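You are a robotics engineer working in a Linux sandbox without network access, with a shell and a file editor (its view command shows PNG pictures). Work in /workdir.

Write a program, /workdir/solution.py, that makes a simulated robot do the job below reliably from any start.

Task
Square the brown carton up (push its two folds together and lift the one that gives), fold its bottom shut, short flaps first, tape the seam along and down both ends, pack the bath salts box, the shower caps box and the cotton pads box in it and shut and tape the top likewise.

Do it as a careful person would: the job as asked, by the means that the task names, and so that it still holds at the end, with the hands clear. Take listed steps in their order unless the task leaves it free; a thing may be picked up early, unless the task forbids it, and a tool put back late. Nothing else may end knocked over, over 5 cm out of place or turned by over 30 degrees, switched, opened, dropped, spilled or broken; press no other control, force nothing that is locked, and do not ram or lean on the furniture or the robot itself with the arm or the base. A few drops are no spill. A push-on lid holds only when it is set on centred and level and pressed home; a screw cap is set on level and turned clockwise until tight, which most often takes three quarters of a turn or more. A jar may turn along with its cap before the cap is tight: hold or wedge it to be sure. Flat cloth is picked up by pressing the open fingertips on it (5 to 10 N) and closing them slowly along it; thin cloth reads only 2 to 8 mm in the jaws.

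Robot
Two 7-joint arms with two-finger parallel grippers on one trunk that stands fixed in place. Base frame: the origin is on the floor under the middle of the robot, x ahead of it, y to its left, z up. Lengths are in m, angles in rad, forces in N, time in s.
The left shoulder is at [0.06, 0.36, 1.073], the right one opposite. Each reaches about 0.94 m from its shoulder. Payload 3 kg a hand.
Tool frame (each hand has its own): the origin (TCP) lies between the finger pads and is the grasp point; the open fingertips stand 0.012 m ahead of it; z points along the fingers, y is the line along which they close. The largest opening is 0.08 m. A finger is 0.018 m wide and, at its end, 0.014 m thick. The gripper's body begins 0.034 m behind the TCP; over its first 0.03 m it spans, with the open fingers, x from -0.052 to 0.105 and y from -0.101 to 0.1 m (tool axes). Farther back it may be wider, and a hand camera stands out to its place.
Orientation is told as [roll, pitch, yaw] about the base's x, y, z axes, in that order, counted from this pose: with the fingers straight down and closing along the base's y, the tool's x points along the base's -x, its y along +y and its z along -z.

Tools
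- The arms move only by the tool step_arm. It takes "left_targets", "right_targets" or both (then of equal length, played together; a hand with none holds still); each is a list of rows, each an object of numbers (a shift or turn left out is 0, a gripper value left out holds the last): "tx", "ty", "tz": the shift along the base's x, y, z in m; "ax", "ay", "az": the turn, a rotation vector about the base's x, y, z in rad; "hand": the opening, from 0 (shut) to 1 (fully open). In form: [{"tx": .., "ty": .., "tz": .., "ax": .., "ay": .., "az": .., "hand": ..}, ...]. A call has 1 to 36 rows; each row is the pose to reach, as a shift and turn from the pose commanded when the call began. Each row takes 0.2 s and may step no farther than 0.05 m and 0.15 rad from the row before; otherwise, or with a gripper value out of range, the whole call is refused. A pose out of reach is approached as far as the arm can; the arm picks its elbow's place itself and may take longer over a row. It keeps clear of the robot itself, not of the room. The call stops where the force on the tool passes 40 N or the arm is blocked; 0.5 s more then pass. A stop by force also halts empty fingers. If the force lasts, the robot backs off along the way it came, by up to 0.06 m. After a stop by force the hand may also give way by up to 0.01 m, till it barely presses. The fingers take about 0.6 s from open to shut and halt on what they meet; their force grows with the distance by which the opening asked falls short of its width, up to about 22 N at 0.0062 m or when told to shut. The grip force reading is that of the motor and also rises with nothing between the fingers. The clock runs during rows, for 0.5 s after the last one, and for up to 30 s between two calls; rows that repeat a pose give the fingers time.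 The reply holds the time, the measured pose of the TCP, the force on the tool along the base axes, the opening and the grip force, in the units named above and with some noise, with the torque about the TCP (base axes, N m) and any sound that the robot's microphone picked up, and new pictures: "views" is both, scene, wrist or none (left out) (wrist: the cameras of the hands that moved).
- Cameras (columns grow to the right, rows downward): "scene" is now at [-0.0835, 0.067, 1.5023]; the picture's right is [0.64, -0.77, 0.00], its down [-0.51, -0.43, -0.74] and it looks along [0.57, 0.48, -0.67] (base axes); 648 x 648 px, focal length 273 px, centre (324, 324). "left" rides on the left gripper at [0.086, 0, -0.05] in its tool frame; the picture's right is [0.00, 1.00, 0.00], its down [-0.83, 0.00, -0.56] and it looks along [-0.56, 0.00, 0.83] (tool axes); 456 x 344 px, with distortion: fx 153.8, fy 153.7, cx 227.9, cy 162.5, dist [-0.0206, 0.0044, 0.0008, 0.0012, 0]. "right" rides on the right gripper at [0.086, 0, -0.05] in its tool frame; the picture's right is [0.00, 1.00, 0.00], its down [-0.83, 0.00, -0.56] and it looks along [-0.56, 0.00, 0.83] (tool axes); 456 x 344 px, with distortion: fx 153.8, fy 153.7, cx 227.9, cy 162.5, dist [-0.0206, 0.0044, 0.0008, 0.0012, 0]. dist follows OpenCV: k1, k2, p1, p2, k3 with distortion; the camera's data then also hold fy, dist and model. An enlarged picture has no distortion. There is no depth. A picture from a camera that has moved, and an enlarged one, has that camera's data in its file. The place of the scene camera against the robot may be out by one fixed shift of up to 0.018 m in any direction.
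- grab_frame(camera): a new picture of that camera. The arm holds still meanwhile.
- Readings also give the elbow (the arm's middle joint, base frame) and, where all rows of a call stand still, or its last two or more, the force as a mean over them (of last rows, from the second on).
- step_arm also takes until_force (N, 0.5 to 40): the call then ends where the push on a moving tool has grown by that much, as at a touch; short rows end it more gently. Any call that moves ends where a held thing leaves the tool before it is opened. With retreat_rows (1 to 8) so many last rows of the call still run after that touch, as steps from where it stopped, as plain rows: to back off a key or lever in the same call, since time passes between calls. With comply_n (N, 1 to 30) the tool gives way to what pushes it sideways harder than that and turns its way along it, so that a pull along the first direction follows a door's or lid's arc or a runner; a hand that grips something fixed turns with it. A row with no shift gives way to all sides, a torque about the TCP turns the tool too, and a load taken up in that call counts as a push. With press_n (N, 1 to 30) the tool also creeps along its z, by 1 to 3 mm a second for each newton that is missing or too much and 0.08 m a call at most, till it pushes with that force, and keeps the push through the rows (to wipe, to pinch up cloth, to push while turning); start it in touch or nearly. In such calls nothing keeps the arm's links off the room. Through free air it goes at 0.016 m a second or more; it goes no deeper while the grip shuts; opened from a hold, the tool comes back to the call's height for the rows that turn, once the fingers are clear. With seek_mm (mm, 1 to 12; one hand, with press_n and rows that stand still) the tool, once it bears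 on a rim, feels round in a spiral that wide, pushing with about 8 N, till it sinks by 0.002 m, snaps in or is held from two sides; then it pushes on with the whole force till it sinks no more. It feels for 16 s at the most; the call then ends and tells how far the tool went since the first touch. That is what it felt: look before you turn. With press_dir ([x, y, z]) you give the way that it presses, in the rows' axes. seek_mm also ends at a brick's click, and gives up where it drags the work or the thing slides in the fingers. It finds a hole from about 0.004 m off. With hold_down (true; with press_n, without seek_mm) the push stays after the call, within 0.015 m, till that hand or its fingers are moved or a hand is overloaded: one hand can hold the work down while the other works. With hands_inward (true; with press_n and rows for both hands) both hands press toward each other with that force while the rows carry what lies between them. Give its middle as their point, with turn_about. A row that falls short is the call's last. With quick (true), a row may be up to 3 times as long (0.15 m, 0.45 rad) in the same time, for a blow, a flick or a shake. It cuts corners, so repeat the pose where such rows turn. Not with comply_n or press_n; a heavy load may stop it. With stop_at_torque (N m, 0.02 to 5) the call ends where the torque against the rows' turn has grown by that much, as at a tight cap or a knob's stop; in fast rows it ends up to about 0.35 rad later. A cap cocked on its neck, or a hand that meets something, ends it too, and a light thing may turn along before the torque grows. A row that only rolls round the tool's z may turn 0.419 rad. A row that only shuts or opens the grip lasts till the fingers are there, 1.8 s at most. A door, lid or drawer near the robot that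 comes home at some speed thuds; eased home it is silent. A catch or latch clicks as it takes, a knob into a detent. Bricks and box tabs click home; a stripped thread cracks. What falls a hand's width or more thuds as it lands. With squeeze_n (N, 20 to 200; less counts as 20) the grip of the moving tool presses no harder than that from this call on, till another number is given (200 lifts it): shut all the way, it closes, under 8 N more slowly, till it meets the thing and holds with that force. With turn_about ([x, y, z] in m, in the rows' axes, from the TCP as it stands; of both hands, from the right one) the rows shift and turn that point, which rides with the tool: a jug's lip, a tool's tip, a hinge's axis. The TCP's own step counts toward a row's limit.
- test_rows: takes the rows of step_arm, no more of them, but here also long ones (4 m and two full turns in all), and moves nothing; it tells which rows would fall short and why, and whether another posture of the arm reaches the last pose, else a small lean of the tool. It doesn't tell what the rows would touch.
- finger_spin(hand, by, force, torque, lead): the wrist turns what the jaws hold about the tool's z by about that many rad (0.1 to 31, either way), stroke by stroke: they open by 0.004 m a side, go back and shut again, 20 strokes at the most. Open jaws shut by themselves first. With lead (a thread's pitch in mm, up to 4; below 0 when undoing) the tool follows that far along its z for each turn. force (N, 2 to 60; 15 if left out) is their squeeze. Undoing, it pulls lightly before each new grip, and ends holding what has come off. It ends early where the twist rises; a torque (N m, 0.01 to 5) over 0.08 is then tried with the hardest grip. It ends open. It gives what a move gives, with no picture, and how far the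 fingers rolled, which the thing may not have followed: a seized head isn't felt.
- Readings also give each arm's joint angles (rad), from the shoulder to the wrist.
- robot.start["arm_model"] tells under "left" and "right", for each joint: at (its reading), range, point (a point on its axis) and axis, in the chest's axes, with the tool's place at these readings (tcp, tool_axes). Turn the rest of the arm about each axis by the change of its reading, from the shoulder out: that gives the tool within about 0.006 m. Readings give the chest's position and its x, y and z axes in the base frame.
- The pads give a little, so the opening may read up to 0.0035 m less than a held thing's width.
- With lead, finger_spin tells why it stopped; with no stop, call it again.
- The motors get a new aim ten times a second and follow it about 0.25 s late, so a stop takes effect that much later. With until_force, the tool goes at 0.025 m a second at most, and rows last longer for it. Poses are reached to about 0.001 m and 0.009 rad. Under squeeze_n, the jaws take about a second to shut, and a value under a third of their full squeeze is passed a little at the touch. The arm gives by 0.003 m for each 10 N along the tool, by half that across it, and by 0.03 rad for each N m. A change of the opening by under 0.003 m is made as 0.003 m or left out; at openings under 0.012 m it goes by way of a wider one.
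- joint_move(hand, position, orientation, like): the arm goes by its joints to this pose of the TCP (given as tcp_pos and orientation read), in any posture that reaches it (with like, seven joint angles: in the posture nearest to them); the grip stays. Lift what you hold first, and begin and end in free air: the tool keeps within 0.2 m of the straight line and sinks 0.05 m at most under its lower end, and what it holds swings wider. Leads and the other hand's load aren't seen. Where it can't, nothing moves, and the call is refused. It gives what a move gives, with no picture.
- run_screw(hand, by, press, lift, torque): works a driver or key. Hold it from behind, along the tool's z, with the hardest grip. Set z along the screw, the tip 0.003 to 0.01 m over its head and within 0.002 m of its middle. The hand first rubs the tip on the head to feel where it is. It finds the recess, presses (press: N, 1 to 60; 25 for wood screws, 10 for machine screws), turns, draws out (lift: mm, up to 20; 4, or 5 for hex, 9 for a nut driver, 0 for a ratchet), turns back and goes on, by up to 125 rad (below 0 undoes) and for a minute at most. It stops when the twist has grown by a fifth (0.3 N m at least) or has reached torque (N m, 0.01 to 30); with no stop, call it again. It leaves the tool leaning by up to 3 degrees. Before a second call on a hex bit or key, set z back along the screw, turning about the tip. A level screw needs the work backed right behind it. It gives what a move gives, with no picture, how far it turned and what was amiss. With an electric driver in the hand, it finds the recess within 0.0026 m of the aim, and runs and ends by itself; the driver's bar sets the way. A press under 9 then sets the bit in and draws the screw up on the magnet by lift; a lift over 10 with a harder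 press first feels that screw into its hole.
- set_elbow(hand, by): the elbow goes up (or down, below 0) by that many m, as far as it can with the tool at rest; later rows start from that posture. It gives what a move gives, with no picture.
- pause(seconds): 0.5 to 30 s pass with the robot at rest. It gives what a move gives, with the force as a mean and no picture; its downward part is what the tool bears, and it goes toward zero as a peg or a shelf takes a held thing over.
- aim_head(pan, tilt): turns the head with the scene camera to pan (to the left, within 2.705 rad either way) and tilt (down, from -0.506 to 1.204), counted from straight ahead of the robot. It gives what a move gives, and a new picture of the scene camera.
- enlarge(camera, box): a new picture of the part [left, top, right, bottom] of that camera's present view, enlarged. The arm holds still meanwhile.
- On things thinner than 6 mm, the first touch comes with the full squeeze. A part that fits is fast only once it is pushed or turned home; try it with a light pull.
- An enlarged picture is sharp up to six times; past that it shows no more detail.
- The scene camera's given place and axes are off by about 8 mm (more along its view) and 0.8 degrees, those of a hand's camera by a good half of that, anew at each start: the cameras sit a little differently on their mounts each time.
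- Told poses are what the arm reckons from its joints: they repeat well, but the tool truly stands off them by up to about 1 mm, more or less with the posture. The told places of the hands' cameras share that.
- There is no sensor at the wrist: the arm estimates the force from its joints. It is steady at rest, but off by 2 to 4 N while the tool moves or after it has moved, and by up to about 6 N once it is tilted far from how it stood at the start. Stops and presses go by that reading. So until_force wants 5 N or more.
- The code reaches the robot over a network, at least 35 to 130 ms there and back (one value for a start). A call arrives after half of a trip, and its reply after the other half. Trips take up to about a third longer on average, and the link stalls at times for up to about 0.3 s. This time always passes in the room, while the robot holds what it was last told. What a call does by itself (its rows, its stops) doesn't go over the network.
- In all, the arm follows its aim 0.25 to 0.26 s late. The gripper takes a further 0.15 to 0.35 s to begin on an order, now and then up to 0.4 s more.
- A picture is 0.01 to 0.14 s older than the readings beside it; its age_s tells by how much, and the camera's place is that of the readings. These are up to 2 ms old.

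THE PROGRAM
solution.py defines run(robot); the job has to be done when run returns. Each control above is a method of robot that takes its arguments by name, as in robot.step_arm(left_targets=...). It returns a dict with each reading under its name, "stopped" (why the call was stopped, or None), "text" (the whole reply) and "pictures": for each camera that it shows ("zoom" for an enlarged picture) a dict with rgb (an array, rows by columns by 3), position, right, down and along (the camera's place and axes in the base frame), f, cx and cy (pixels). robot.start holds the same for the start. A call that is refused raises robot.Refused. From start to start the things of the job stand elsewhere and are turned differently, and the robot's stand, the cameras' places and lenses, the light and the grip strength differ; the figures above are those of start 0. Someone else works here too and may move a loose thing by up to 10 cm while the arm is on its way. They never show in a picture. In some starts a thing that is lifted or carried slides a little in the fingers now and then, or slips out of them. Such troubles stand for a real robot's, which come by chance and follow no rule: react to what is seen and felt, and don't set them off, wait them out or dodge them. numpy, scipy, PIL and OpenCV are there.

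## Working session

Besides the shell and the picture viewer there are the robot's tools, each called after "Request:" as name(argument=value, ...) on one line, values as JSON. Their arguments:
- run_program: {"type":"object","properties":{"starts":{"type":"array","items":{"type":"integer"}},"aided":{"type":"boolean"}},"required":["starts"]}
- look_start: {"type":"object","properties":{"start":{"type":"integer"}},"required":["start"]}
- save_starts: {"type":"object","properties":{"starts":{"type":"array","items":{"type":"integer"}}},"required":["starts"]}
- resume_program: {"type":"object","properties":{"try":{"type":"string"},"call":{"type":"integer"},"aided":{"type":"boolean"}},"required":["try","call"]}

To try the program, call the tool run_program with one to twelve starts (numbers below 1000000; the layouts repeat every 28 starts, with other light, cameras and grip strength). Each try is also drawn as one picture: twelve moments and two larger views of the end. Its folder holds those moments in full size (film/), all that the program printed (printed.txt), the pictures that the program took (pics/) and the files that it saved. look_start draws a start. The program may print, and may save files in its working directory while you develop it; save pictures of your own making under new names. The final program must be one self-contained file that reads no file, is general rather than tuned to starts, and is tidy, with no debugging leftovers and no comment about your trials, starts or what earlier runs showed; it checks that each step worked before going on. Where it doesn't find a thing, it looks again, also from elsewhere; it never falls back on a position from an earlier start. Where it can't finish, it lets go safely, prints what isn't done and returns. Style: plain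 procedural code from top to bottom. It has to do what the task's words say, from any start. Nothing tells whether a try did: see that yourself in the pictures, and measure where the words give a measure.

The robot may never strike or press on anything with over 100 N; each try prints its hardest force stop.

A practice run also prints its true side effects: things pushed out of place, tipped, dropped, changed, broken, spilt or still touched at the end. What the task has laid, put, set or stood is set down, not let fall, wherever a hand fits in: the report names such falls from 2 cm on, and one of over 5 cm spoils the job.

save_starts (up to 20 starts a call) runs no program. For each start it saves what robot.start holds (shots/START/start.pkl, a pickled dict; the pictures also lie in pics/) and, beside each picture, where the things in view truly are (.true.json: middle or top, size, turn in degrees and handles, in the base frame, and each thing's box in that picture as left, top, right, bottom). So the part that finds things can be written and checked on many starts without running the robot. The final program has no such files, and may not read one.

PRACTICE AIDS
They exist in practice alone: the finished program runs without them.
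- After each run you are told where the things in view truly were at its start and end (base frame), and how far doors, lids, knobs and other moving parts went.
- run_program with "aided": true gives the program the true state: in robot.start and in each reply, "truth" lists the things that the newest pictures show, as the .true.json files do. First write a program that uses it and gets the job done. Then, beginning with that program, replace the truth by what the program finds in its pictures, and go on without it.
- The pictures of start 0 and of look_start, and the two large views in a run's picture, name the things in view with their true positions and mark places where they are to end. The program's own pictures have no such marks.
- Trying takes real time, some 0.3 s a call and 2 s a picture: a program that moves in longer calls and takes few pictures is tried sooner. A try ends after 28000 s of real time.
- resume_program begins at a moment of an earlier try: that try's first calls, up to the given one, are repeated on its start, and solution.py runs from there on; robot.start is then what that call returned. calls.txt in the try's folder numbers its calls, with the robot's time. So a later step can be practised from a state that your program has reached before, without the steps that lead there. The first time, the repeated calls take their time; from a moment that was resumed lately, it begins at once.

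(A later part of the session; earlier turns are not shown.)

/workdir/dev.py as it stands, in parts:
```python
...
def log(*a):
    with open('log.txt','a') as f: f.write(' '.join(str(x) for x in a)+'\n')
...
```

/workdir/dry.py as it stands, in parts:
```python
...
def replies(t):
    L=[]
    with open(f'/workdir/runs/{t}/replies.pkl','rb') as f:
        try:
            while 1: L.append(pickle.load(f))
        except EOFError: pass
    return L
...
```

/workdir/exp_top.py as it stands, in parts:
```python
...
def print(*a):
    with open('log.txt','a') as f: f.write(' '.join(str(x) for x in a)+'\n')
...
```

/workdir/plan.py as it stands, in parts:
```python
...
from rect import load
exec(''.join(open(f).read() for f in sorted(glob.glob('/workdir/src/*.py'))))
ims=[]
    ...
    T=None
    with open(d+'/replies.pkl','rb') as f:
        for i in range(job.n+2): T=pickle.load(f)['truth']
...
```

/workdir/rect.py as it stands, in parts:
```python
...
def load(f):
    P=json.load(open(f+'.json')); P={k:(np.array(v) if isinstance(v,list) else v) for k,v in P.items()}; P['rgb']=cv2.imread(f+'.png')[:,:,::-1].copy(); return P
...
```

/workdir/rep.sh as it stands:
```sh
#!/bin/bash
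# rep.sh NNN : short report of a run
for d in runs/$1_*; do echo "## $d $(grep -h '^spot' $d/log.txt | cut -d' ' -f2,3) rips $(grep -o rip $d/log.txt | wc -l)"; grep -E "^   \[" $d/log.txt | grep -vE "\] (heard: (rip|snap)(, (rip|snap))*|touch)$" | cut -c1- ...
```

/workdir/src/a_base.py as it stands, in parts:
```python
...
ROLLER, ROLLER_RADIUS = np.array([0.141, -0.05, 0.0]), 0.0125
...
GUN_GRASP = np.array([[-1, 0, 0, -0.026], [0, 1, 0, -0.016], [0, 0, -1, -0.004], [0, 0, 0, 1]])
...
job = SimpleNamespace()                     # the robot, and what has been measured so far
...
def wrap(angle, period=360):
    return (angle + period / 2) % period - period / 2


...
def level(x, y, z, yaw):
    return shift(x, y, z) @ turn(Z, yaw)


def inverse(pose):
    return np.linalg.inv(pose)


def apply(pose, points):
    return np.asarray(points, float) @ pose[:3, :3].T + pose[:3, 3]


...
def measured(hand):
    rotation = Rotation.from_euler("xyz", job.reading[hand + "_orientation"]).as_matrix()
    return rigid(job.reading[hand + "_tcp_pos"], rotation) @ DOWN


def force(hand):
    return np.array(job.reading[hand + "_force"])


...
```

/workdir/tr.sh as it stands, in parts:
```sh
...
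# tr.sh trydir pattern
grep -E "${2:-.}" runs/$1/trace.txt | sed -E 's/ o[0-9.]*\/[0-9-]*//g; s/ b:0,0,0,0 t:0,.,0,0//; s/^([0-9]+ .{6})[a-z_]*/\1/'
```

Request:
run_program(starts=[4,15,27,2,6,9,18,23], aided=true)

```text
start 4: the program ran to its end; ended at 713 s after 314 calls; force stops 0; side effects: none; picture: runs/049_start4/film.png
truly, at the start (base frame, m): bath salts box middle [0.608, -0.108, 0.757], turned -98.0 degrees; brown carton inside top [0.637, -0.318, 0.806], turned -115.0 degrees; shower caps box middle [0.728, -0.003, 0.748], turned 4.0 degrees; cotton pads box middle [0.849, -0.218, 0.759], turned 169.0 degrees; brown carton back bottom flap middle [0.539, -0.427, 0.743], turned to 0.0 degrees (shut 90.0, open 0.0); brown carton right bottom flap middle [0.528, -0.46, 0.737], turned to -0.0 degrees (shut 90.0, open 0.0); brown carton front bottom flap middle [0.599, -0.3, 0.734], turned to 0.0 degrees (shut 90.0, open 0.0); brown carton back wall middle [0.615, -0.463, 0.743], turned to 178.0 degrees (shut 90.0, open 0.0); brown carton left bottom flap middle [0.617, -0.27, 0.741], turned to 0.0 degrees (shut 90.0, open 0.0); brown carton left wall middle [0.69, -0.304, 0.741], turned to 2.0 degrees (shut 90.0, open 0.0); brown carton back top flap middle [0.691, -0.498, 0.743], turned to 0.0 degrees (shut 90.0, open 0.0); brown carton left top flap middle [0.762, -0.338, 0.741], turned to 0.0 degrees (shut 90.0, open 0.0)
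truly, at the end (base frame, m): brown carton middle [0.616, -0.015, 0.782], turned 4.0 degrees; bath salts box middle [0.675, -0.084, 0.765], turned 3.0 degrees; shower caps box middle [0.674, -0.082, 0.806], turned 3.0 degrees; cotton pads box middle [0.577, -0.092, 0.767], turned 4.0 degrees; brown carton front top flap middle [0.619, -0.05, 0.83], turned to 90.3 degrees (shut 90.0, open 0.0)
truly, parts that move: brown carton back bottom flap turns from 90 (shut) to 0 (open) degrees: 0 at the start, 0 to 90.3 on the way, 90 at the end; brown carton right bottom flap turns from 90 (shut) to 0 (open) degrees: -0 at the start, -0 to 145.1 on the way, 89.7 at the end; brown carton front bottom flap turns from 90 (shut) to 0 (open) degrees: 0 at the start, 0 to 90.3 on the way, 90 at the end; brown carton back wall turns from 90 (shut) to 0 (open) degrees: 178 at the start, 47.2 to 178 on the way, 91.4 at the end; brown carton left bottom flap turns from 90 (shut) to 0 (open) degrees: 0 at the start, 0 to 147.2 on the way, 89.7 at the end; brown carton left wall turns from 90 (shut) to 0 (open) degrees: 2 at the start, 2 to 132.8 on the way, 88.6 at the end; brown carton back top flap turns from 90 (shut) to 0 (open) degrees: 0 at the start, -88.8 to 90.3 on the way, 90.3 at the end; brown carton left top flap turns from 90 (shut) to 0 (open) degrees: 0 at the start, 0 to 116.5 on the way, 90 at the end

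start 15: the program ran to its end; ended at 253 s after 136 calls; force stops 0; side effects: none; picture: runs/049_start15/film.png
truly, at the start (base frame, m): bath salts box middle [0.757, 0.215, 0.768], turned -137.0 degrees; brown carton inside top [0.676, -0.204, 0.817], turned -100.0 degrees; shower caps box middle [0.691, 0.049, 0.759], turned 39.0 degrees; cotton pads box middle [0.867, -0.006, 0.77], turned -70.0 degrees; brown carton back bottom flap middle [0.612, -0.335, 0.754], turned to 0.0 degrees (shut 90.0, open 0.0); brown carton back wall middle [0.694, -0.349, 0.754], turned to 178.0 degrees (shut 90.0, open 0.0); brown carton front bottom flap middle [0.635, -0.197, 0.745], turned to 0.0 degrees (shut 90.0, open 0.0); brown carton left bottom flap middle [0.645, -0.163, 0.751], turned to 0.0 degrees (shut 90.0, open 0.0); brown carton back top flap middle [0.777, -0.363, 0.754], turned to 0.0 degrees (shut 90.0, open 0.0); brown carton left wall middle [0.723, -0.177, 0.751], turned to 2.0 degrees (shut 90.0, open 0.0); brown carton front top flap middle [0.8, -0.225, 0.745], turned to 0.0 degrees (shut 90.0, open 0.0); brown carton left top flap middle [0.802, -0.19, 0.751], turned to 0.0 degrees (shut 90.0, open 0.0)
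truly, at the end (base frame, m): brown carton middle [0.621, -0.003, 0.862], turned -90.0 degrees; bath salts box middle [0.721, 0.326, 0.768], turned 163.0 degrees; brown carton inside top [0.693, -0.003, 0.904], turned -90.0 degrees; shower caps box middle [0.828, 0.316, 0.759], turned 0.0 degrees; cotton pads box middle [0.775, 0.411, 0.77], turned 0.0 degrees; brown carton back bottom flap middle [0.765, -0.003, 0.946], turned to 0.0 degrees (shut 90.0, open 0.0); brown carton left bottom flap middle [0.693, 0.068, 0.906], turned to 90.9 degrees (shut 90.0, open 0.0); brown carton front bottom flap middle [0.621, -0.003, 0.946], turned to 0.0 degrees (shut 90.0, open 0.0); brown carton right bottom flap middle [0.693, -0.074, 0.909], turned to 86.8 degrees (shut 90.0, open 0.0); brown carton back wall middle [0.765, -0.003, 0.862], turned to 90.2 degrees (shut 90.0, open 0.0); brown carton left wall middle [0.693, 0.104, 0.862], turned to 89.8 degrees (shut 90.0, open 0.0); brown carton right wall middle [0.693, -0.11, 0.862], turned to 89.8 degrees (shut 90.0, open 0.0); brown carton back top flap middle [0.764, -0.003, 0.779], turned to 0.8 degrees (shut 90.0, open 0.0); brown carton left top flap middle [0.693, 0.104, 0.782], turned to 0.0 degrees (shut 90.0, open 0.0); brown carton right top flap middle [0.693, -0.11, 0.782], turned to -0.0 degrees (shut 90.0, open 0.0); brown carton front top flap middle [0.621, -0.003, 0.779], turned to 0.7 degrees (shut 90.0, open 0.0)
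truly, parts that move: brown carton back bottom flap turns from 90 (shut) to 0 (open) degrees: 0 at the start, 0 to 0 on the way, 0 at the end; brown carton back wall turns from 90 (shut) to 0 (open) degrees: 178 at the start, 47.6 to 178 on the way, 90.2 at the end; brown carton front bottom flap turns from 90 (shut) to 0 (open) degrees: 0 at the start, 0 to 0 on the way, 0 at the end; brown carton left bottom flap turns from 90 (shut) to 0 (open) degrees: 0 at the start, 0 to 150.6 on the way, 90.9 at the end; brown carton back top flap turns from 90 (shut) to 0 (open) degrees: 0 at the start, -0.3 to 0.8 on the way, 0.8 at the end; brown carton left wall turns from 90 (shut) to 0 (open) degrees: 2 at the start, 2 to 132.4 on the way, 89.8 at the end; brown carton front top flap turns from 90 (shut) to 0 (open) degrees: 0 at the start, 0 to 1.4 on the way, 0.7 at the end; brown carton left top flap turns from 90 (shut) to 0 (open) degrees: 0 at the start, 0 to 0 on the way, 0 at the end

start 27: the program ran to its end; ended at 329 s after 153 calls; force stops 0; side effects: none; picture: runs/049_start27/film.png
truly, at the start (base frame, m): brown carton middle [0.619, 0.12, 0.733], turned -75.0 degrees; bath salts box middle [0.531, 0.281, 0.756], turned 95.0 degrees; brown carton inside top [0.578, 0.11, 0.805], turned -75.0 degrees; shower caps box middle [0.59, 0.505, 0.747], turned -15.0 degrees; cotton pads box middle [0.418, 0.32, 0.758], turned 135.0 degrees; brown carton back wall middle [0.654, -0.015, 0.742], turned to 178.0 degrees (shut 90.0, open 0.0); brown carton back bottom flap middle [0.573, -0.036, 0.742], turned to 0.0 degrees (shut 90.0, open 0.0); brown carton back top flap middle [0.735, 0.006, 0.742], turned to 0.0 degrees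 (shut 90.0, open 0.0); brown carton front bottom flap middle [0.538, 0.099, 0.733], turned to 0.0 degrees (shut 90.0, open 0.0); brown carton left wall middle [0.61, 0.154, 0.739], turned to 2.0 degrees (shut 90.0, open 0.0); brown carton left bottom flap middle [0.533, 0.134, 0.739], turned to 0.0 degrees (shut 90.0, open 0.0); brown carton front top flap middle [0.7, 0.141, 0.733], turned to 0.0 degrees (shut 90.0, open 0.0); brown carton left top flap middle [0.687, 0.174, 0.739], turned to 0.0 degrees (shut 90.0, open 0.0); red tape gun middle [0.758, -0.242, 0.76], turned 25.0 degrees; leaflet middle [0.993, 0.145, 0.864], turned -75.0 degrees
truly, at the end (base frame, m): brown carton middle [0.601, 0.096, 0.85], turned -2.0 degrees; bath salts box middle [0.451, 0.65, 0.756], turned -165.0 degrees; brown carton inside top [0.604, 0.167, 0.892], turned -2.0 degrees; shower caps box middle [0.59, 0.505, 0.747], turned -15.0 degrees; cotton pads box middle [0.45, 0.535, 0.758], turned -165.0 degrees; red tape gun middle [0.756, -0.24, 0.76], turned 24.0 degrees; brown carton left bottom flap middle [0.536, 0.168, 0.895], turned to 90.0 degrees (shut 90.0, open 0.0); brown carton front bottom flap middle [0.602, 0.131, 0.898], turned to 90.3 degrees (shut 90.0, open 0.0); brown carton back bottom flap middle [0.611, 0.203, 0.898], turned to 90.3 degrees (shut 90.0, open 0.0); brown carton back wall middle [0.612, 0.239, 0.85], turned to 92.6 degrees (shut 90.0, open 0.0); brown carton left wall middle [0.5, 0.171, 0.85], turned to 87.4 degrees (shut 90.0, open 0.0)
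truly, parts that move: brown carton back wall turns from 90 (shut) to 0 (open) degrees: 178 at the start, 47.3 to 178 on the way, 92.6 at the end; brown carton back bottom flap turns from 90 (shut) to 0 (open) degrees: 0 at the start, 0 to 90.4 on the way, 90.3 at the end; brown carton back top flap turns from 90 (shut) to 0 (open) degrees: 0 at the start, -0.1 to 1.7 on the way, 1.7 at the end; brown carton front bottom flap turns from 90 (shut) to 0 (open) degrees: 0 at the start, 0 to 90.3 on the way, 90.3 at the end; brown carton left wall turns from 90 (shut) to 0 (open) degrees: 2 at the start, 2 to 132.7 on the way, 87.4 at the end; brown carton left bottom flap turns from 90 (shut) to 0 (open) degrees: 0 at the start, 0 to 145.3 on the way, 90 at the end; brown carton front top flap turns from 90 (shut) to 0 (open) degrees: 0 at the start, -0.2 to 1.2 on the way, 0.9 at the end; brown carton left top flap turns from 90 (shut) to 0 (open) degrees: 0 at the start, 0 to 0 on the way, -0 at the end

start 2: the program ran to its end; ended at 125 s after 95 calls; force stops 0; side effects: none; picture: runs/049_start2/film.png
truly, at the start (base frame, m): brown carton middle [0.577, -0.24, 0.738], turned -95.0 degrees; bath salts box middle [0.841, -0.176, 0.761], turned -87.0 degrees; brown carton inside top [0.536, -0.237, 0.81], turned -95.0 degrees; shower caps box middle [0.742, -0.002, 0.752], turned 63.0 degrees; cotton pads box middle [0.752, -0.13, 0.763], turned 44.0 degrees; brown carton back wall middle [0.565, -0.38, 0.747], turned to 178.0 degrees (shut 90.0, open 0.0); brown carton back bottom flap middle [0.482, -0.372, 0.747], turned to 0.0 degrees (shut 90.0, open 0.0); brown carton back top flap middle [0.649, -0.387, 0.747], turned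 to 0.0 degrees (shut 90.0, open 0.0); brown carton front bottom flap middle [0.494, -0.233, 0.738], turned to 0.0 degrees (shut 90.0, open 0.0); brown carton left wall middle [0.581, -0.205, 0.744], turned to 2.0 degrees (shut 90.0, open 0.0); brown carton left bottom flap middle [0.501, -0.198, 0.744], turned to 0.0 degrees (shut 90.0, open 0.0); brown carton front top flap middle [0.661, -0.248, 0.738], turned to 0.0 degrees (shut 90.0, open 0.0); brown carton left top flap middle [0.66, -0.212, 0.744], turned to 0.0 degrees (shut 90.0, open 0.0)
truly, at the end (base frame, m): brown carton middle [0.573, -0.241, 0.738], turned -93.0 degrees; bath salts box middle [0.675, -0.062, 0.761], turned -88.0 degrees; brown carton inside top [0.531, -0.239, 0.81], turned -93.0 degrees; shower caps box middle [0.622, 0.29, 0.752], turned 173.0 degrees; cotton pads box middle [0.733, 0.276, 0.763], turned -5.0 degrees; brown carton back bottom flap middle [0.482, -0.376, 0.747], turned to 0.0 degrees (shut 90.0, open 0.0); brown carton right bottom flap middle [0.483, -0.411, 0.74], turned to -0.0 degrees (shut 90.0, open 0.0); brown carton back wall middle [0.565, -0.381, 0.747], turned to 178.0 degrees (shut 90.0, open 0.0); brown carton back top flap middle [0.649, -0.386, 0.747], turned to 0.0 degrees (shut 90.0, open 0.0); brown carton front bottom flap middle [0.49, -0.237, 0.738], turned to 0.0 degrees (shut 90.0, open 0.0); brown carton left bottom flap middle [0.496, -0.202, 0.744], turned to 0.0 degrees (shut 90.0, open 0.0); brown carton left wall middle [0.575, -0.206, 0.744], turned to 2.0 degrees (shut 90.0, open 0.0); brown carton front top flap middle [0.657, -0.246, 0.738], turned to 0.0 degrees (shut 90.0, open 0.0)
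truly, parts that move: brown carton back wall turns from 90 (shut) to 0 (open) degrees: 178 at the start, 178 to 178 on the way, 178 at the end; brown carton back bottom flap turns from 90 (shut) to 0 (open) degrees: 0 at the start, 0 to 0 on the way, 0 at the end; brown carton back top flap turns from 90 (shut) to 0 (open) degrees: 0 at the start, 0 to 0 on the way, 0 at the end; brown carton front bottom flap turns from 90 (shut) to 0 (open) degrees: 0 at the start, 0 to 0 on the way, 0 at the end; brown carton left wall turns from 90 (shut) to 0 (open) degrees: 2 at the start, 2 to 2 on the way, 2 at the end; brown carton left bottom flap turns from 90 (shut) to 0 (open) degrees: 0 at the start, 0 to 0 on the way, 0 at the end; brown carton front top flap turns from 90 (shut) to 0 (open) degrees: 0 at the start, 0 to 0 on the way, 0 at the end; brown carton left top flap turns from 90 (shut) to 0 (open) degrees: 0 at the start, 0 to 0 on the way, 0 at the end

start 6: the program ran to its end; ended at 334 s after 164 calls; force stops 0; side effects: none; picture: runs/049_start6/film.png
truly, at the start (base frame, m): brown carton middle [0.694, 0.018, 0.733], turned -92.0 degrees; bath salts box middle [0.562, 0.198, 0.756], turned 37.0 degrees; brown carton inside top [0.651, 0.02, 0.805], turned -92.0 degrees; shower caps box middle [0.512, 0.308, 0.747], turned -162.0 degrees; cotton pads box middle [0.621, 0.326, 0.758], turned -157.0 degrees; brown carton back bottom flap middle [0.605, -0.119, 0.742], turned to 0.0 degrees (shut 90.0, open 0.0); brown carton front bottom flap middle [0.61, 0.021, 0.733], turned to 0.0 degrees (shut 90.0, open 0.0); brown carton right bottom flap middle [0.608, -0.154, 0.735], turned to -0.0 degrees (shut 90.0, open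 0.0); brown carton left bottom flap middle [0.615, 0.056, 0.739], turned to 0.0 degrees (shut 90.0, open 0.0); brown carton back wall middle [0.689, -0.121, 0.742], turned to 178.0 degrees (shut 90.0, open 0.0); brown carton left wall middle [0.695, 0.053, 0.739], turned to 2.0 degrees (shut 90.0, open 0.0)
truly, at the end (base frame, m): brown carton middle [0.622, 0.009, 0.85], turned 1.0 degrees; bath salts box middle [0.484, 0.575, 0.756], turned 7.0 degrees; brown carton inside top [0.621, 0.08, 0.892], turned 1.0 degrees; shower caps box middle [0.494, 0.465, 0.747], turned -173.0 degrees; cotton pads box middle [0.544, 0.396, 0.758], turned -153.0 degrees; red tape gun middle [0.699, -0.333, 0.76], turned 12.0 degrees; brown carton back wall middle [0.622, 0.152, 0.85], turned to 91.3 degrees (shut 90.0, open 0.0); brown carton back bottom flap middle [0.623, 0.117, 0.898], turned to 90.3 degrees (shut 90.0, open 0.0); brown carton front bottom flap middle [0.621, 0.044, 0.898], turned to 90.3 degrees (shut 90.0, open 0.0); brown carton left bottom flap middle [0.551, 0.078, 0.894], turned to 90.0 degrees (shut 90.0, open 0.0); brown carton left wall middle [0.515, 0.078, 0.85], turned to 88.7 degrees (shut 90.0, open 0.0)
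truly, parts that move: brown carton back bottom flap turns from 90 (shut) to 0 (open) degrees: 0 at the start, -0.2 to 90.3 on the way, 90.3 at the end; brown carton front bottom flap turns from 90 (shut) to 0 (open) degrees: 0 at the start, 0 to 90.4 on the way, 90.3 at the end; brown carton right bottom flap turns from 90 (shut) to 0 (open) degrees: -0 at the start, -0 to 141.8 on the way, 90 at the end; brown carton left bottom flap turns from 90 (shut) to 0 (open) degrees: 0 at the start, 0 to 148.2 on the way, 90 at the end; brown carton back wall turns from 90 (shut) to 0 (open) degrees: 178 at the start, 47.4 to 178 on the way, 91.3 at the end; brown carton left wall turns from 90 (shut) to 0 (open) degrees: 2 at the start, 2 to 132.6 on the way, 88.7 at the end; brown carton back top flap turns from 90 (shut) to 0 (open) degrees: 0 at the start, 0 to 2.3 on the way, 1.9 at the end; brown carton left top flap turns from 90 (shut) to 0 (open) degrees: 0 at the start, 0 to 0 on the way, 0 at the end

start 9: the program ran to its end; ended at 427 s after 199 calls; force stops 0; side effects: none; picture: runs/049_start9/film.png
truly, at the start (base frame, m): bath salts box middle [0.504, 0.248, 0.757], turned -14.0 degrees; brown carton inside top [0.679, 0.119, 0.805], turned -85.0 degrees; shower caps box middle [0.565, 0.379, 0.748], turned 73.0 degrees; cotton pads box middle [0.725, 0.338, 0.759], turned -99.0 degrees; brown carton back bottom flap middle [0.649, -0.024, 0.743], turned to 0.0 degrees (shut 90.0, open 0.0); brown carton right bottom flap middle [0.656, -0.059, 0.736], turned to -0.0 degrees (shut 90.0, open 0.0); brown carton front bottom flap middle [0.637, 0.115, 0.734], turned to 0.0 degrees (shut 90.0, open 0.0); brown carton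 back wall middle [0.733, -0.017, 0.743], turned to 178.0 degrees (shut 90.0, open 0.0); brown carton left bottom flap middle [0.638, 0.151, 0.74], turned to 0.0 degrees (shut 90.0, open 0.0); brown carton left wall middle [0.718, 0.158, 0.74], turned to 2.0 degrees (shut 90.0, open 0.0); red tape gun middle [0.739, -0.299, 0.761], turned 34.0 degrees; brown carton back top flap middle [0.816, -0.009, 0.743], turned to 0.0 degrees (shut 90.0, open 0.0)
truly, at the end (base frame, m): brown carton middle [0.624, 0.05, 0.782], turned 180.0 degrees; bath salts box middle [0.675, 0.12, 0.764], turned 0.0 degrees; brown carton inside top [0.625, 0.122, 0.74], turned 180.0 degrees; shower caps box middle [0.451, 0.605, 0.748], turned -168.0 degrees; cotton pads box middle [0.527, 0.441, 0.759], turned 28.0 degrees; red tape gun middle [0.738, -0.299, 0.761], turned 34.0 degrees; brown carton front top flap middle [0.624, 0.024, 0.855], turned to -46.3 degrees (shut 90.0, open 0.0); brown carton back top flap middle [0.619, 0.22, 0.854], turned to -46.9 degrees (shut 90.0, open 0.0); brown carton back wall middle [0.619, 0.194, 0.782], turned to 92.7 degrees (shut 90.0, open 0.0)
truly, parts that move: brown carton back bottom flap turns from 90 (shut) to 0 (open) degrees: 0 at the start, -0.1 to 90.3 on the way, 90.1 at the end; brown carton right bottom flap turns from 90 (shut) to 0 (open) degrees: -0 at the start, -0 to 145.5 on the way, 89.9 at the end; brown carton front bottom flap turns from 90 (shut) to 0 (open) degrees: 0 at the start, 0 to 90.3 on the way, 90.2 at the end; brown carton back wall turns from 90 (shut) to 0 (open) degrees: 178 at the start, 48.1 to 178 on the way, 92.7 at the end; brown carton left bottom flap turns from 90 (shut) to 0 (open) degrees: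 0 at the start, 0 to 145.1 on the way, 89.9 at the end; brown carton left wall turns from 90 (shut) to 0 (open) degrees: 2 at the start, 2 to 131.9 on the way, 87.3 at the end; brown carton back top flap turns from 90 (shut) to 0 (open) degrees: 0 at the start, -88.9 to 1.9 on the way, -46.9 at the end; brown carton left top flap turns from 90 (shut) to 0 (open) degrees: 0 at the start, 0 to 0 on the way, 0 at the end

start 18: the program ran to its end; ended at 721 s after 312 calls; force stops 0; side effects: none; picture: runs/049_start18/film.png
truly, at the start (base frame, m): bath salts box middle [0.544, 0.004, 0.767], turned 43.0 degrees; brown carton inside top [0.632, -0.216, 0.816], turned -123.0 degrees; shower caps box middle [0.74, 0.032, 0.758], turned 3.0 degrees; cotton pads box middle [0.731, -0.048, 0.769], turned -14.0 degrees; brown carton back bottom flap middle [0.52, -0.311, 0.753], turned to 0.0 degrees (shut 90.0, open 0.0); brown carton right bottom flap middle [0.505, -0.342, 0.746], turned to -0.0 degrees (shut 90.0, open 0.0); brown carton back wall middle [0.591, -0.356, 0.753], turned to 178.0 degrees (shut 90.0, open 0.0); brown carton front bottom flap middle [0.597, -0.193, 0.744], turned to 0.0 degrees (shut 90.0, open 0.0); brown carton left bottom flap middle [0.619, -0.166, 0.75], turned to 0.0 degrees (shut 90.0, open 0.0); brown carton back top flap middle [0.661, -0.402, 0.753], turned to 0.0 degrees (shut 90.0, open 0.0); brown carton left wall middle [0.686, -0.209, 0.75], turned to 2.0 degrees (shut 90.0, open 0.0); brown carton front top flap middle [0.737, -0.285, 0.744], turned to 0.0 degrees (shut 90.0, open 0.0); brown carton left top flap middle [0.753, -0.253, 0.75], turned to 0.0 degrees (shut 90.0, open 0.0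); red tape gun middle [0.615, -0.616, 0.771], turned 17.0 degrees
truly, at the end (base frame, m): brown carton middle [0.633, -0.069, 0.792], turned 180.0 degrees; bath salts box middle [0.688, 0.003, 0.774], turned -1.0 degrees; brown carton inside top [0.633, 0.002, 0.75], turned 180.0 degrees; shower caps box middle [0.685, 0.004, 0.815], turned -1.0 degrees; cotton pads box middle [0.585, -0.003, 0.776], turned -177.0 degrees; red tape gun middle [0.612, -0.613, 0.771], turned 15.0 degrees; brown carton back top flap middle [0.633, 0.039, 0.84], turned to 90.3 degrees (shut 90.0, open 0.0); brown carton back wall middle [0.633, 0.074, 0.792], turned to 90.4 degrees (shut 90.0, open 0.0); brown carton front top flap middle [0.633, -0.034, 0.84], turned to 90.3 degrees (shut 90.0, open 0.0)
truly, parts that move: brown carton back bottom flap turns from 90 (shut) to 0 (open) degrees: 0 at the start, -0.3 to 90.4 on the way, 90 at the end; brown carton right bottom flap turns from 90 (shut) to 0 (open) degrees: -0 at the start, -0 to 139.3 on the way, 89.7 at the end; brown carton back wall turns from 90 (shut) to 0 (open) degrees: 178 at the start, 47.2 to 178 on the way, 90.4 at the end; brown carton front bottom flap turns from 90 (shut) to 0 (open) degrees: 0 at the start, 0 to 90.5 on the way, 90 at the end; brown carton left bottom flap turns from 90 (shut) to 0 (open) degrees: 0 at the start, 0 to 159.4 on the way, 89.7 at the end; brown carton back top flap turns from 90 (shut) to 0 (open) degrees: 0 at the start, -87 to 90.3 on the way, 90.3 at the end; brown carton left wall turns from 90 (shut) to 0 (open) degrees: 2 at the start, 2 to 132.8 on the way, 89.6 at the end; brown carton front top flap turns from 90 (shut) to 0 (open) degrees: 0 at the start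, -88.4 to 90.3 on the way, 90.3 at the end

start 23: the program ran to its end; ended at 81 s after 64 calls; force stops 0; side effects: none; picture: runs/049_start23/film.png
truly, at the start (base frame, m): brown carton middle [0.601, -0.017, 0.738], turned -2.0 degrees; bath salts box middle [0.731, 0.353, 0.761], turned -9.0 degrees; brown carton inside top [0.6, -0.06, 0.809], turned -2.0 degrees; shower caps box middle [0.628, 0.212, 0.752], turned -74.0 degrees; cotton pads box middle [0.75, 0.226, 0.763], turned 36.0 degrees; brown carton left bottom flap middle [0.564, -0.096, 0.744], turned to 0.0 degrees (shut 90.0, open 0.0); brown carton left top flap middle [0.568, 0.064, 0.744], turned to 0.0 degrees (shut 90.0, open 0.0); brown carton front bottom flap middle [0.599, -0.101, 0.738], turned to 0.0 degrees (shut 90.0, open 0.0); brown carton front top flap middle [0.604, 0.066, 0.738], turned to 0.0 degrees (shut 90.0, open 0.0); brown carton left wall middle [0.566, -0.016, 0.744], turned to 2.0 degrees (shut 90.0, open 0.0); brown carton back bottom flap middle [0.739, -0.105, 0.746], turned to 0.0 degrees (shut 90.0, open 0.0); brown carton back wall middle [0.741, -0.022, 0.746], turned to 178.0 degrees (shut 90.0, open 0.0); brown carton back top flap middle [0.744, 0.062, 0.746], turned to 0.0 degrees (shut 90.0, open 0.0)
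truly, at the end (base frame, m): brown carton middle [0.601, -0.017, 0.738], turned -2.0 degrees; bath salts box middle [0.731, 0.353, 0.761], turned -9.0 degrees; brown carton inside top [0.6, -0.059, 0.809], turned -2.0 degrees; shower caps box middle [0.546, 0.41, 0.752], turned 1.0 degrees; cotton pads box middle [0.706, 0.171, 0.763], turned 37.0 degrees; brown carton back top flap middle [0.744, 0.062, 0.746], turned to 0.0 degrees (shut 90.0, open 0.0); brown carton front top flap middle [0.604, 0.066, 0.738], turned to 0.0 degrees (shut 90.0, open 0.0); brown carton left top flap middle [0.569, 0.064, 0.744], turned to 0.0 degrees (shut 90.0, open 0.0); brown carton back wall middle [0.741, -0.021, 0.746], turned to 178.0 degrees (shut 90.0, open 0.0); brown carton left wall middle [0.566, -0.016, 0.744], turned to 2.0 degrees (shut 90.0, open 0.0); brown carton back bottom flap middle [0.739, -0.105, 0.746], turned to 0.0 degrees (shut 90.0, open 0.0); leaflet middle [0.994, 0.062, 0.868], turned -66.0 degrees; brown carton front bottom flap middle [0.599, -0.101, 0.738], turned to 0.0 degrees (shut 90.0, open 0.0); brown carton left bottom flap middle [0.564, -0.096, 0.744], turned to 0.0 degrees (shut 90.0, open 0.0)
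truly, parts that move: brown carton left bottom flap turns from 90 (shut) to 0 (open) degrees: 0 at the start, 0 to 0 on the way, 0 at the end; brown carton left top flap turns from 90 (shut) to 0 (open) degrees: 0 at the start, 0 to 0 on the way, 0 at the end; brown carton front bottom flap turns from 90 (shut) to 0 (open) degrees: 0 at the start, 0 to 0 on the way, 0 at the end; brown carton front top flap turns from 90 (shut) to 0 (open) degrees: 0 at the start, 0 to 0 on the way, 0 at the end; brown carton left wall turns from 90 (shut) to 0 (open) degrees: 2 at the start, 2 to 2 on the way, 2 at the end; brown carton back bottom flap turns from 90 (shut) to 0 (open) degrees: 0 at the start, 0 to 0 on the way, 0 at the end; brown carton back wall turns from 90 (shut) to 0 (open) degrees: 178 at the start, 178 to 178 on the way, 178 at the end; brown carton back top flap turns from 90 (shut) to 0 (open) degrees: 0 at the start, 0 to 0 on the way, 0 at the end
```

```bash
cd /workdir; ./rep.sh 049
```

```text
## runs/049_start15 (690,0,742) 0 rips 0
   [135] left hand out of reach, approached as far as the arm can: row 13 (row 13: the arm is stretched; short by 0.022 m and 0.07 rad)
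FAIL @135 Trouble('a pose is out of reach') [('fold_short_flaps', 815), ('swivel', 784), ('move_one', 202), ('move', 187)] w90 b:90,86,0,0 t:0,0,0,0 
## runs/049_start18 (630,0,741) 0 rips 24
== END @312 t720 w90 b:89,89,90,90 t:90,86,90,90
## runs/049_start2 (625,-77,735) -7 rips 0
FAIL @94 Trouble('the boxes are still in the way') [('make_room', 646)] w178 b:0,0,0,0 t:0,-,0,0 
## runs/049_start23 (630,11,735) 1 rips 0
   [63] stopped in row 3 (left hand): the held thing left the tool
FAIL @63 Trouble('stopped in row 3 (left hand): the held thing left the tool; the commanded pose is now the measured one') [('make_room', 644), ('park_box', 623), ('move', 187)] w178 b:0,-,0,0 t:0,-,0,0 
## runs/049_start27 (609,163,731) 15 rips 14
FAIL @152 Trouble('the tape does not hold') [('tape', 976)] w93 b:90,88,90,90 t:0,0,0,1 
## runs/049_start4 (624,-88,732) -8 rips 22
== END @314 t713 w91 b:89,89,90,90 t:90,90,90,90
## runs/049_start6 (625,77,731) 7 rips 12
FAIL @163 Trouble('the tape does not hold') [('tape', 976)] w91 b:90,90,90,90 t:0,0,0,1 
## runs/049_start9 (618,120,732) 11 rips 12
   [198] stopped in row 1 (left hand): the held thing left the tool
FAIL @198 Trouble('stopped in row 1 (left hand): the held thing left the tool; the commanded pose is now the measured one') [('pack', 1033), ('put_in', 1021), ('move', 187)] w93 b:89,89,90,90 t:0,0,-46,-46 
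```

```bash
cd /workdir && cat > tp.py <<'E'
# tape report: for each roll_to call: roller pos rel. true carton, force along seam, sounds
import sys,re,pickle,glob
exec(''.join(open(f).read() for f in sorted(glob.glob('/workdir/src/*.py'))))
for d in sys.argv[1:]:
    R={}
    with open(d+'/replies.pkl','rb') as f:
        try:
            while 1: r=pickle.load(f); R[r['n']]=r
        except EOFError: pass
    H={int(m[1]):m[2] for m in re.finditer(r'\[(\d+)\] heard: (.*)',open(d+'/log.txt').read())}
    out=''; last=-99
    for l in open(d+'/trace.txt'):
        if 'roll_to' not in l: continue
        n=int(l.split()[0]); r=R[n]; T=r['truth']; job.reading=r
        c=(np.array(T['brown carton']['centre'])+T['back wall']['centre'])/2; a=T['back bottom flap']['axis']; W=level(*c,wrap(np.degrees(np.arctan2(a[1],a[0])),180))
        p=apply(inverse(W)@measured('right')@inverse(GUN_GRASP),ROLLER)*1000; f=force('right')@W[:3,:3]
        if n>last+20: out+='\n'+d[-7:]+' '; f0=f
        last=n; out+='%d,%d[%.0f,%.0f]%s '%(p[0],p[2]-50,f[0]-f0[0],f[2]-f0[2],H.get(n,'').replace('rip','R').replace('snap','S').replace(', ',''))
    print(out[1:])
E
python3 tp.py runs/044_start14 runs/049_start{4,18,27,6,9}; python3 - <<'E'
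import cv2,numpy as np,glob
fs=[]
for s,k in ((27,-2),(6,-2),(4,-1),(18,-1)): fs.append(sorted(glob.glob(f'/workdir/runs/049_start{s}/pics/*zoom.png'))[k])
cv2.imwrite('/workdir/pics/m.png',np.hstack([cv2.imread(f)[130:560,180:470] for f in fs]))
E
```

```text
start14 134,-36[0,0] 120,-37[3,-2] 118,-36[4,-3] 115,-36[5,-2]R 114,-9[4,-2]R 107,23[1,-1] 80,16[3,6]RR -35,15[0,8]RRRR -98,15[0,6]RR -127,-14[-1,0] -123,-17[-8,-1]R -123,-42[-6,-1]RR -124,-37[-4,-1]S -146,62[-1,-2] 
start14 132,-36[0,0] 120,-36[3,-2] 118,-37[4,-2]R 116,-9[3,-1]R 104,24[-0,-2] 78,15[1,8]R -36,15[-0,9]RRRR -100,15[0,7]RR -129,-14[-0,-0] -124,-16[-8,0]R -123,-42[-5,-1]RR -124,-37[-5,1]S -145,62[-2,-1] 
_start4 129,-36[0,0] 119,-36[4,-0]R 119,-9[3,-4] 117,-9[6,-2]R 102,24[1,-1] 75,14[2,6]R -39,14[0,8]RRRR -102,14[4,7]RR -131,-14[0,-0] -123,-14[-6,-1]R -123,-40[-6,2]R -126,-37[-5,-1]S -147,63[-1,-3] 
_start4 129,-37[0,0] 119,-36[6,-2]R 119,-10[5,-2]R 101,24[-0,-1] 73,14[2,5]R -40,14[3,6]RRRR -104,13[3,7]RR -132,-14[1,-2] -123,-15[-5,-2]R -123,-41[-4,-1]R -126,-38[-6,-2]S -147,62[-1,-2] 
start18 129,-37[0,0] 118,-37[6,0]R 117,-9[7,1]R 102,22[1,-0] 74,14[4,6]R -39,14[6,11]RRRR -103,13[4,11]RR -131,-15[3,-1] -122,-17[-4,-1]R -122,-42[-2,-1]RR -125,-39[-0,-0]S -147,61[3,1] 
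start18 128,-37[0,0] 117,-38[5,1]R 116,-11[3,-2] 114,-9[6,-2]R 100,23[-2,-0] 73,14[1,7]R -40,14[0,11]RRRRR -104,14[0,8]RR -133,-16[-1,0] -124,-17[-7,-0]R -124,-42[-9,0]R -127,-39[-5,-1]S -149,60[0,-1] 
start27 129,-36[0,0] 119,-37[6,0]R 119,-8[5,-0]R 102,23[1,1] 75,14[2,9]RR -39,14[1,9]RRRR -102,14[2,10]RR -130,-15[1,1] -124,-16[-5,0]R -123,-42[-4,2]R -128,-38[-4,2]RS -148,62[1,0] 
_start6 131,-38[0,0] 119,-38[4,2] 118,-37[5,1]R 118,-10[5,-0]R 104,22[1,1] 76,14[-0,10]R -36,14[3,10]RRRR -101,13[3,12]RR -129,-13[-0,2] -123,-15[-6,2]R -123,-41[-6,2]RR -126,-39[-3,0]S -146,62[1,-0] 
_start9 130,-37[0,0] 119,-37[3,-1]R 118,-9[3,-2]R 103,23[-0,-0] 76,14[0,6]RR -37,14[3,9]RRR -101,14[1,7]RR -130,-15[-0,-0] -123,-15[-8,-3]R -122,-41[-9,2]RR -125,-38[-7,-1]S -147,61[-0,-2] 
```

View /workdir/pics/m.png

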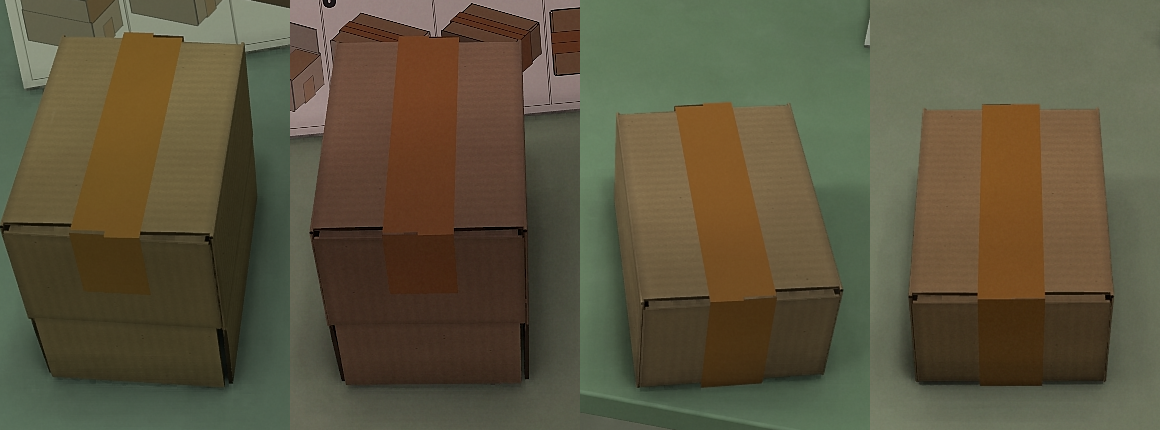

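```bash
cd /workdir && for s in 27 6 4 18 9; do grep -E "CARTON" runs/049_start$s/log.txt | grep -E "9[0-9]\. +9[0-9]\.|b:..,..,90,90 t:0,0,.,.$" | head -3; done; tail -8 runs/049_start9/log.txt | head -6 | cut -c1-150; tail -7 runs/049_start9/trace.txt | cut -c1-62;  tail -7 runs/049_start23/log.txt | head -5; tail -6 runs/049_start23/trace.txt | cut -c1-62
```

```text
152 CARTON (608,168) -1 q0.97 [ 4. 92. 92. 48. 96.] err(2,0) 0.9 w93 b:90,88,90,90 t:0,0,0,1
163 CARTON (625,80) 1 q0.95 [  2. 111. 108.  68.  44.] err(3,-1) -0.5 w91 b:90,90,90,90 t:0,0,0,1
178 CARTON (626,-86) 4 q0.96 [ 0. 90. 90. 92. 98.] err(1,0) -0.5 w91 b:90,90,90,90 t:0,0,0,0
187 CARTON (628,-89) 3 q0.98 [-2.  3.  3.  1.  3.] err(2,-1) -0.2 w91 b:90,90,90,90 t:0,0,1,0
314 CARTON (625,-87) 4 q0.97 [-2. 90. 91. 94. 97.] err(2,0) -0.5 w91 b:89,89,90,90 t:90,90,90,90
177 CARTON (630,-2) 1 q0.96 [ 0. 89. 89. 95. 92.] err(2,0) -0.1 w90 b:95,90,90,90 t:0,0,1,0
186 CARTON (634,1) -0 q0.96 [-0.  3. -0.  1.  3.] err(1,0) -0.0 w90 b:93,90,90,90 t:0,0,0,0
312 CARTON (635,3) -1 q0.96 [-1. 91. 87. 99. 90.] err(2,0) -0.5 w90 b:89,89,90,90 t:90,86,90,90
162 CARTON (617,124) 1 q0.96 [ 3. 90. 90. 85. 87.] err(1,0) 0.7 w93 b:90,90,90,90 t:0,0,1,1
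171 CARTON (624,122) -0 q0.98 [-1.  3. -5.  3.  1.] err(3,1) 0.3 w93 b:90,90,90,90 t:0,0,0,0
171 CARTON (624,122) -0 q0.98 [-1.  3. -5.  3.  1.] err(3,1) 0.3 w93 b:90,90,90,90 t:0,0,0,0
== 11 pack the three boxes @171 t377
178 CARTON (622,123) -0 q0.97 [ -2.   2.   0. -44. -45.] err(1,1) 0.3 w93 b:90,90,90,90 t:0,0,-46,-46
180 bath s (464,496) 11 q0.67 err(0,1) 0.2 z0.2
191 CARTON (623,123) -0 q0.89 [ -1.   2.  -1. -44. -45.] err(1,1) 0.3 w93 b:89,89,90,90 t:0,0,-46,-46
193 shower (451,605) 12 q0.69 err(0,0) 0.6 z0.2
190 stand_aside:215 L(418,468,1084) f(-1,0,-1) o62.0/0 R(563,-
192 pick_box:604 L(441,604,874) f(-1,-1,0) o70.2/0 R(564,-277,
194 pick_box:609 L(442,603,815) f(-2,0,0) o70.2/0 R(563,-277,1
195 pick_box:610 L(441,603,765) f(0,-1,-2) o70.2/0 R(563,-277,
196 pick_box:611 L(441,603,765) f(0,-1,-2) o50.3/17 R(563,-277
197 pick_box:613 L(441,603,785) f(-1,-1,-2) o50.7/0 R(564,-277
198 put_in:1021 L(442,603,792) f(-2,-1,-1) o29.6/0 R(563,-277,
38 shower (628,212) 106 q0.61 err(0,0) -0.5 z-1.0
48 shower (546,411) 1 q0.66 err(0,1) 0.4 z-1.0
50 cotton (750,225) 36 q0.85 err(0,-1) 0.2 z-1.0
56 cotton (705,170) 37 q0.84 err(-1,0) -0.1 z-1.0
58 cotton (706,170) 37 q0.85 err(0,0) -0.2 z-1.0
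57 pick_box:604 L(705,170,893) f(0,0,-1) o72.3/0 R(420,-550,11
59 pick_box:609 L(705,170,832) f(-1,0,0) o72.3/0 R(420,-550,11
60 pick_box:610 L(705,170,783) f(-2,1,-1) o72.3/0 R(420,-550,1
61 pick_box:611 L(705,170,783) f(-2,1,0) o52.8/18 R(420,-550,1
62 pick_box:613 L(705,170,803) f(-2,-1,-1) o52.8/19 R(420,-550
63 park_box:623 L(694,192,853) f(-2,0,0) o36.2/0 R(420,-550,11
```

```bash
cd /workdir && cat > fits.py <<'E'
import sys,re,numpy as np
np.set_printoptions(linewidth=200)
D={}
for d in sys.argv[1:]:
    k=0;st=None
    for l in open(d+'/log.txt'):
        if l.startswith('== '): st=l.split()[1]; k=0
        m=re.search(r'CARTON \S+ \S+ q(\S+) \[(.*?)\] err\((\S+),(\S+)\) (\S+)',l)
        if m: k+=1; D.setdefault((int(st),k),[]).append([float(m[1])*100,float(m[3]),float(m[4]),float(m[5])]+[float(x) for x in m[2].split()])
        m=re.search(r'^\d+ (.{6}) \(\S+ \S+ q(\S+) err\((\S+),(\S+)\) (\S+) z(\S+)',l)
        if m and st!='1': D.setdefault((99,m[1]),[]).append([float(m[2])*100,*map(float,m.groups()[2:])])
for k,v in sorted(D.items(),key=lambda a:(a[0][0],str(a[0][1]))):
    v=np.array([x for x in v if len(x)==len(v[0])]); print(*k,len(v),' '.join('%.0f..%.0f'%(a,b) for a,b in zip(v.min(0),v.max(0))))
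E
python3 fits.py runs/049_*; grep -E "put_in" runs/049_start4/trace.txt | sed -n '2,4p;7,9p;12,14p' | cut -c1-55; grep -E "put_in" runs/049_start18/trace.txt | sed -n '3p;8p;13p' | sed -E 's/R\(.* w/w/'
```

```text
5 1 6 81..98 0..5 0..2 -0..0 88..89
6 1 6 96..98 2..4 -1..1 -0..2 0..2 0..2 0..2 -14..4 -3..3
7 1 6 96..98 2..4 -1..1 -0..0 0..1 62..85 68..79 -13..5 -2..4
7 2 5 89..97 1..2 -1..1 -0..0 -0..4 -5..71 59..85 -1..2 -4..41
8 1 5 95..96 1..2 -1..1 -0..1 0..3 80..83 80..82 48..51 41..52
9 1 5 95..97 1..3 -1..0 -0..1 0..4 89..111 89..108 48..95 44..98
10 1 3 96..98 1..3 -1..1 -0..0 -2..-0 3..3 -5..3 1..3 1..3
11 1 3 97..97 1..2 0..1 -0..0 -2..-0 2..3 0..0 -46..-44 -45..-45
11 2 3 89..89 1..1 0..1 -0..0 -1..-0 2..2 -1..0 -45..-44 -45..-45
11 3 2 84..85 1..1 0..0 -0..0 -1..-0 2..2 -0..-0 -45..-45 -46..-45
11 4 2 85..85 1..1 0..1 -0..0 -1..-0 2..2 -0..-0 -45..-44 -45..-45
11 5 2 81..82 1..2 -1..1 -1..-0 -2..-0 2..3 -1..1 -6..-2 -5..-2
12 1 2 93..94 3..3 -1..0 -0..0 -1..-0 1..1 1..1 0..4 0..0
12 2 2 95..96 3..3 0..1 -0..0 -1..-0 70..74 70..74 -8..0 -8..1
12 3 2 80..83 0..0 -1..0 -0..-0 -3..-0 76..80 70..75 -6..-3 -4..-2
13 1 2 87..90 -1..0 0..0 -1..0 -2..0 80..81 80..80 48..52 50..52
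14 1 2 96..97 2..2 0..0 -0..-0 -2..-1 90..91 87..91 94..99 90..97
99 bath s 32 55..76 0..3 0..3 -1..2 -1..0
99 carton 15 92..95 0..3 -2..1 0..3 -1..0
99 cotton 31 69..85 -1..4 -1..3 -2..1 -1..0
99 shower 28 39..71 0..3 -2..4 -1..3 -1..0
99 tape g 22 96..98 -2..0 0..2 -1..1 -1..0
202 put_in:1022 L(668,-87,850) f(1,1,0) o49.3/17 R(443,
203 put_in:1023 L(669,-88,808) f(0,-1,11) o49.3/17 R(44
204 put_in:1024 L(669,-87,811) f(1,-1,2) o62.3/0 R(443,
217 put_in:1022 L(668,-86,875) f(0,-1,0) o50.6/17 R(443
218 put_in:1023 L(668,-86,824) f(2,-1,2) o50.6/17 R(443
219 put_in:1024 L(668,-86,825) f(2,-1,2) o63.6/0 R(443,
230 put_in:1022 L(586,-91,850) f(0,0,0) o52.2/18 R(443,
231 put_in:1023 L(588,-92,807) f(0,0,15) o52.2/18 R(442
232 put_in:1024 L(588,-93,811) f(0,0,3) o66.2/0 R(443,-
202 put_in:1023 L(676,0,818) f(-2,0,12) o49.0/18 w90 b:93,90,90,90 t:0,0,-67,-72
215 put_in:1023 L(674,1,835) f(0,1,-3) o50.5/18 w90 b:90,90,90,90 t:0,0,-46,-45
228 put_in:1023 L(592,-1,816) f(2,2,10) o51.3/18 w90 b:90,90,90,90 t:0,0,-64,-61
```

```bash
cd /workdir && cat > moves.py <<'E'
# which calls moved loose things (by truth)
import sys,pickle,numpy as np
for d in sys.argv[1:]:
    fn={int(l.split()[0]):l.split()[1].split(':')[0] for l in open(d+'/trace.txt')}; last={}; ev=[]
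    with open(d+'/replies.pkl','rb') as f:
        try:
            while 1:
                r=pickle.load(f)
                for n in ('bath salts box','shower caps box','cotton pads box','red tape gun','leaflet','brown carton'):
                    t=r['truth'].get(n)
                    if not t: continue
                    p=np.array(t['centre']); g=fn.get(r['n'],'look')
                    ok={'box':('pick_box','lift_box','park_box','put_in','swivel'),'gun':('pick_gun','lay_strip','roll_to','put_gun_back'),'ton':('centre_blank','stand_up','swivel','turn_over'),'let':()}[n[-3:]]
                    if n in last and np.linalg.norm(p-last[n])>.008 and g not in ok: ev.append('%d %s %s %d'%(r['n'],g[:8],n[:3],1000*np.linalg.norm(p-last[n])))
                    last[n]=p
        except EOFError: pass
    print(d[-7:],'; '.join(ev))
E
python3 moves.py runs/049_*; grep cotton runs/049_start9/log.txt runs/049_start6/log.txt | cut -c10-70
```

```text
start15 64 draw_nea cot 145; 115 open_bla bat 20
start18 64 draw_nea cot 40
_start2 52 draw_nea cot 104; 73 draw_nea bat 201
start23 
start27 
_start4 64 draw_nea cot 236
_start6 88 open_bla cot 21
_start9 87 open_bla cot 8; 88 open_bla cot 24
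start9/log.txt:36 cotton (726,338) 81 q0.77 err(1,0) 0.3 z0.2
start9/log.txt:62 cotton (727,338) 81 q0.79 err(2,0) -0.4 z0.
start9/log.txt:72 cotton (537,411) 11 q0.74 err(1,1) 0.4 z0.2
start6/log.txt:36 cotton (622,327) 23 q0.80 err(1,1) -0.4 z-0
start6/log.txt:62 cotton (622,326) 23 q0.83 err(1,0) -0.3 z-0
start6/log.txt:72 cotton (551,370) 7 q0.76 err(1,1) 0.3 z-0.4
```

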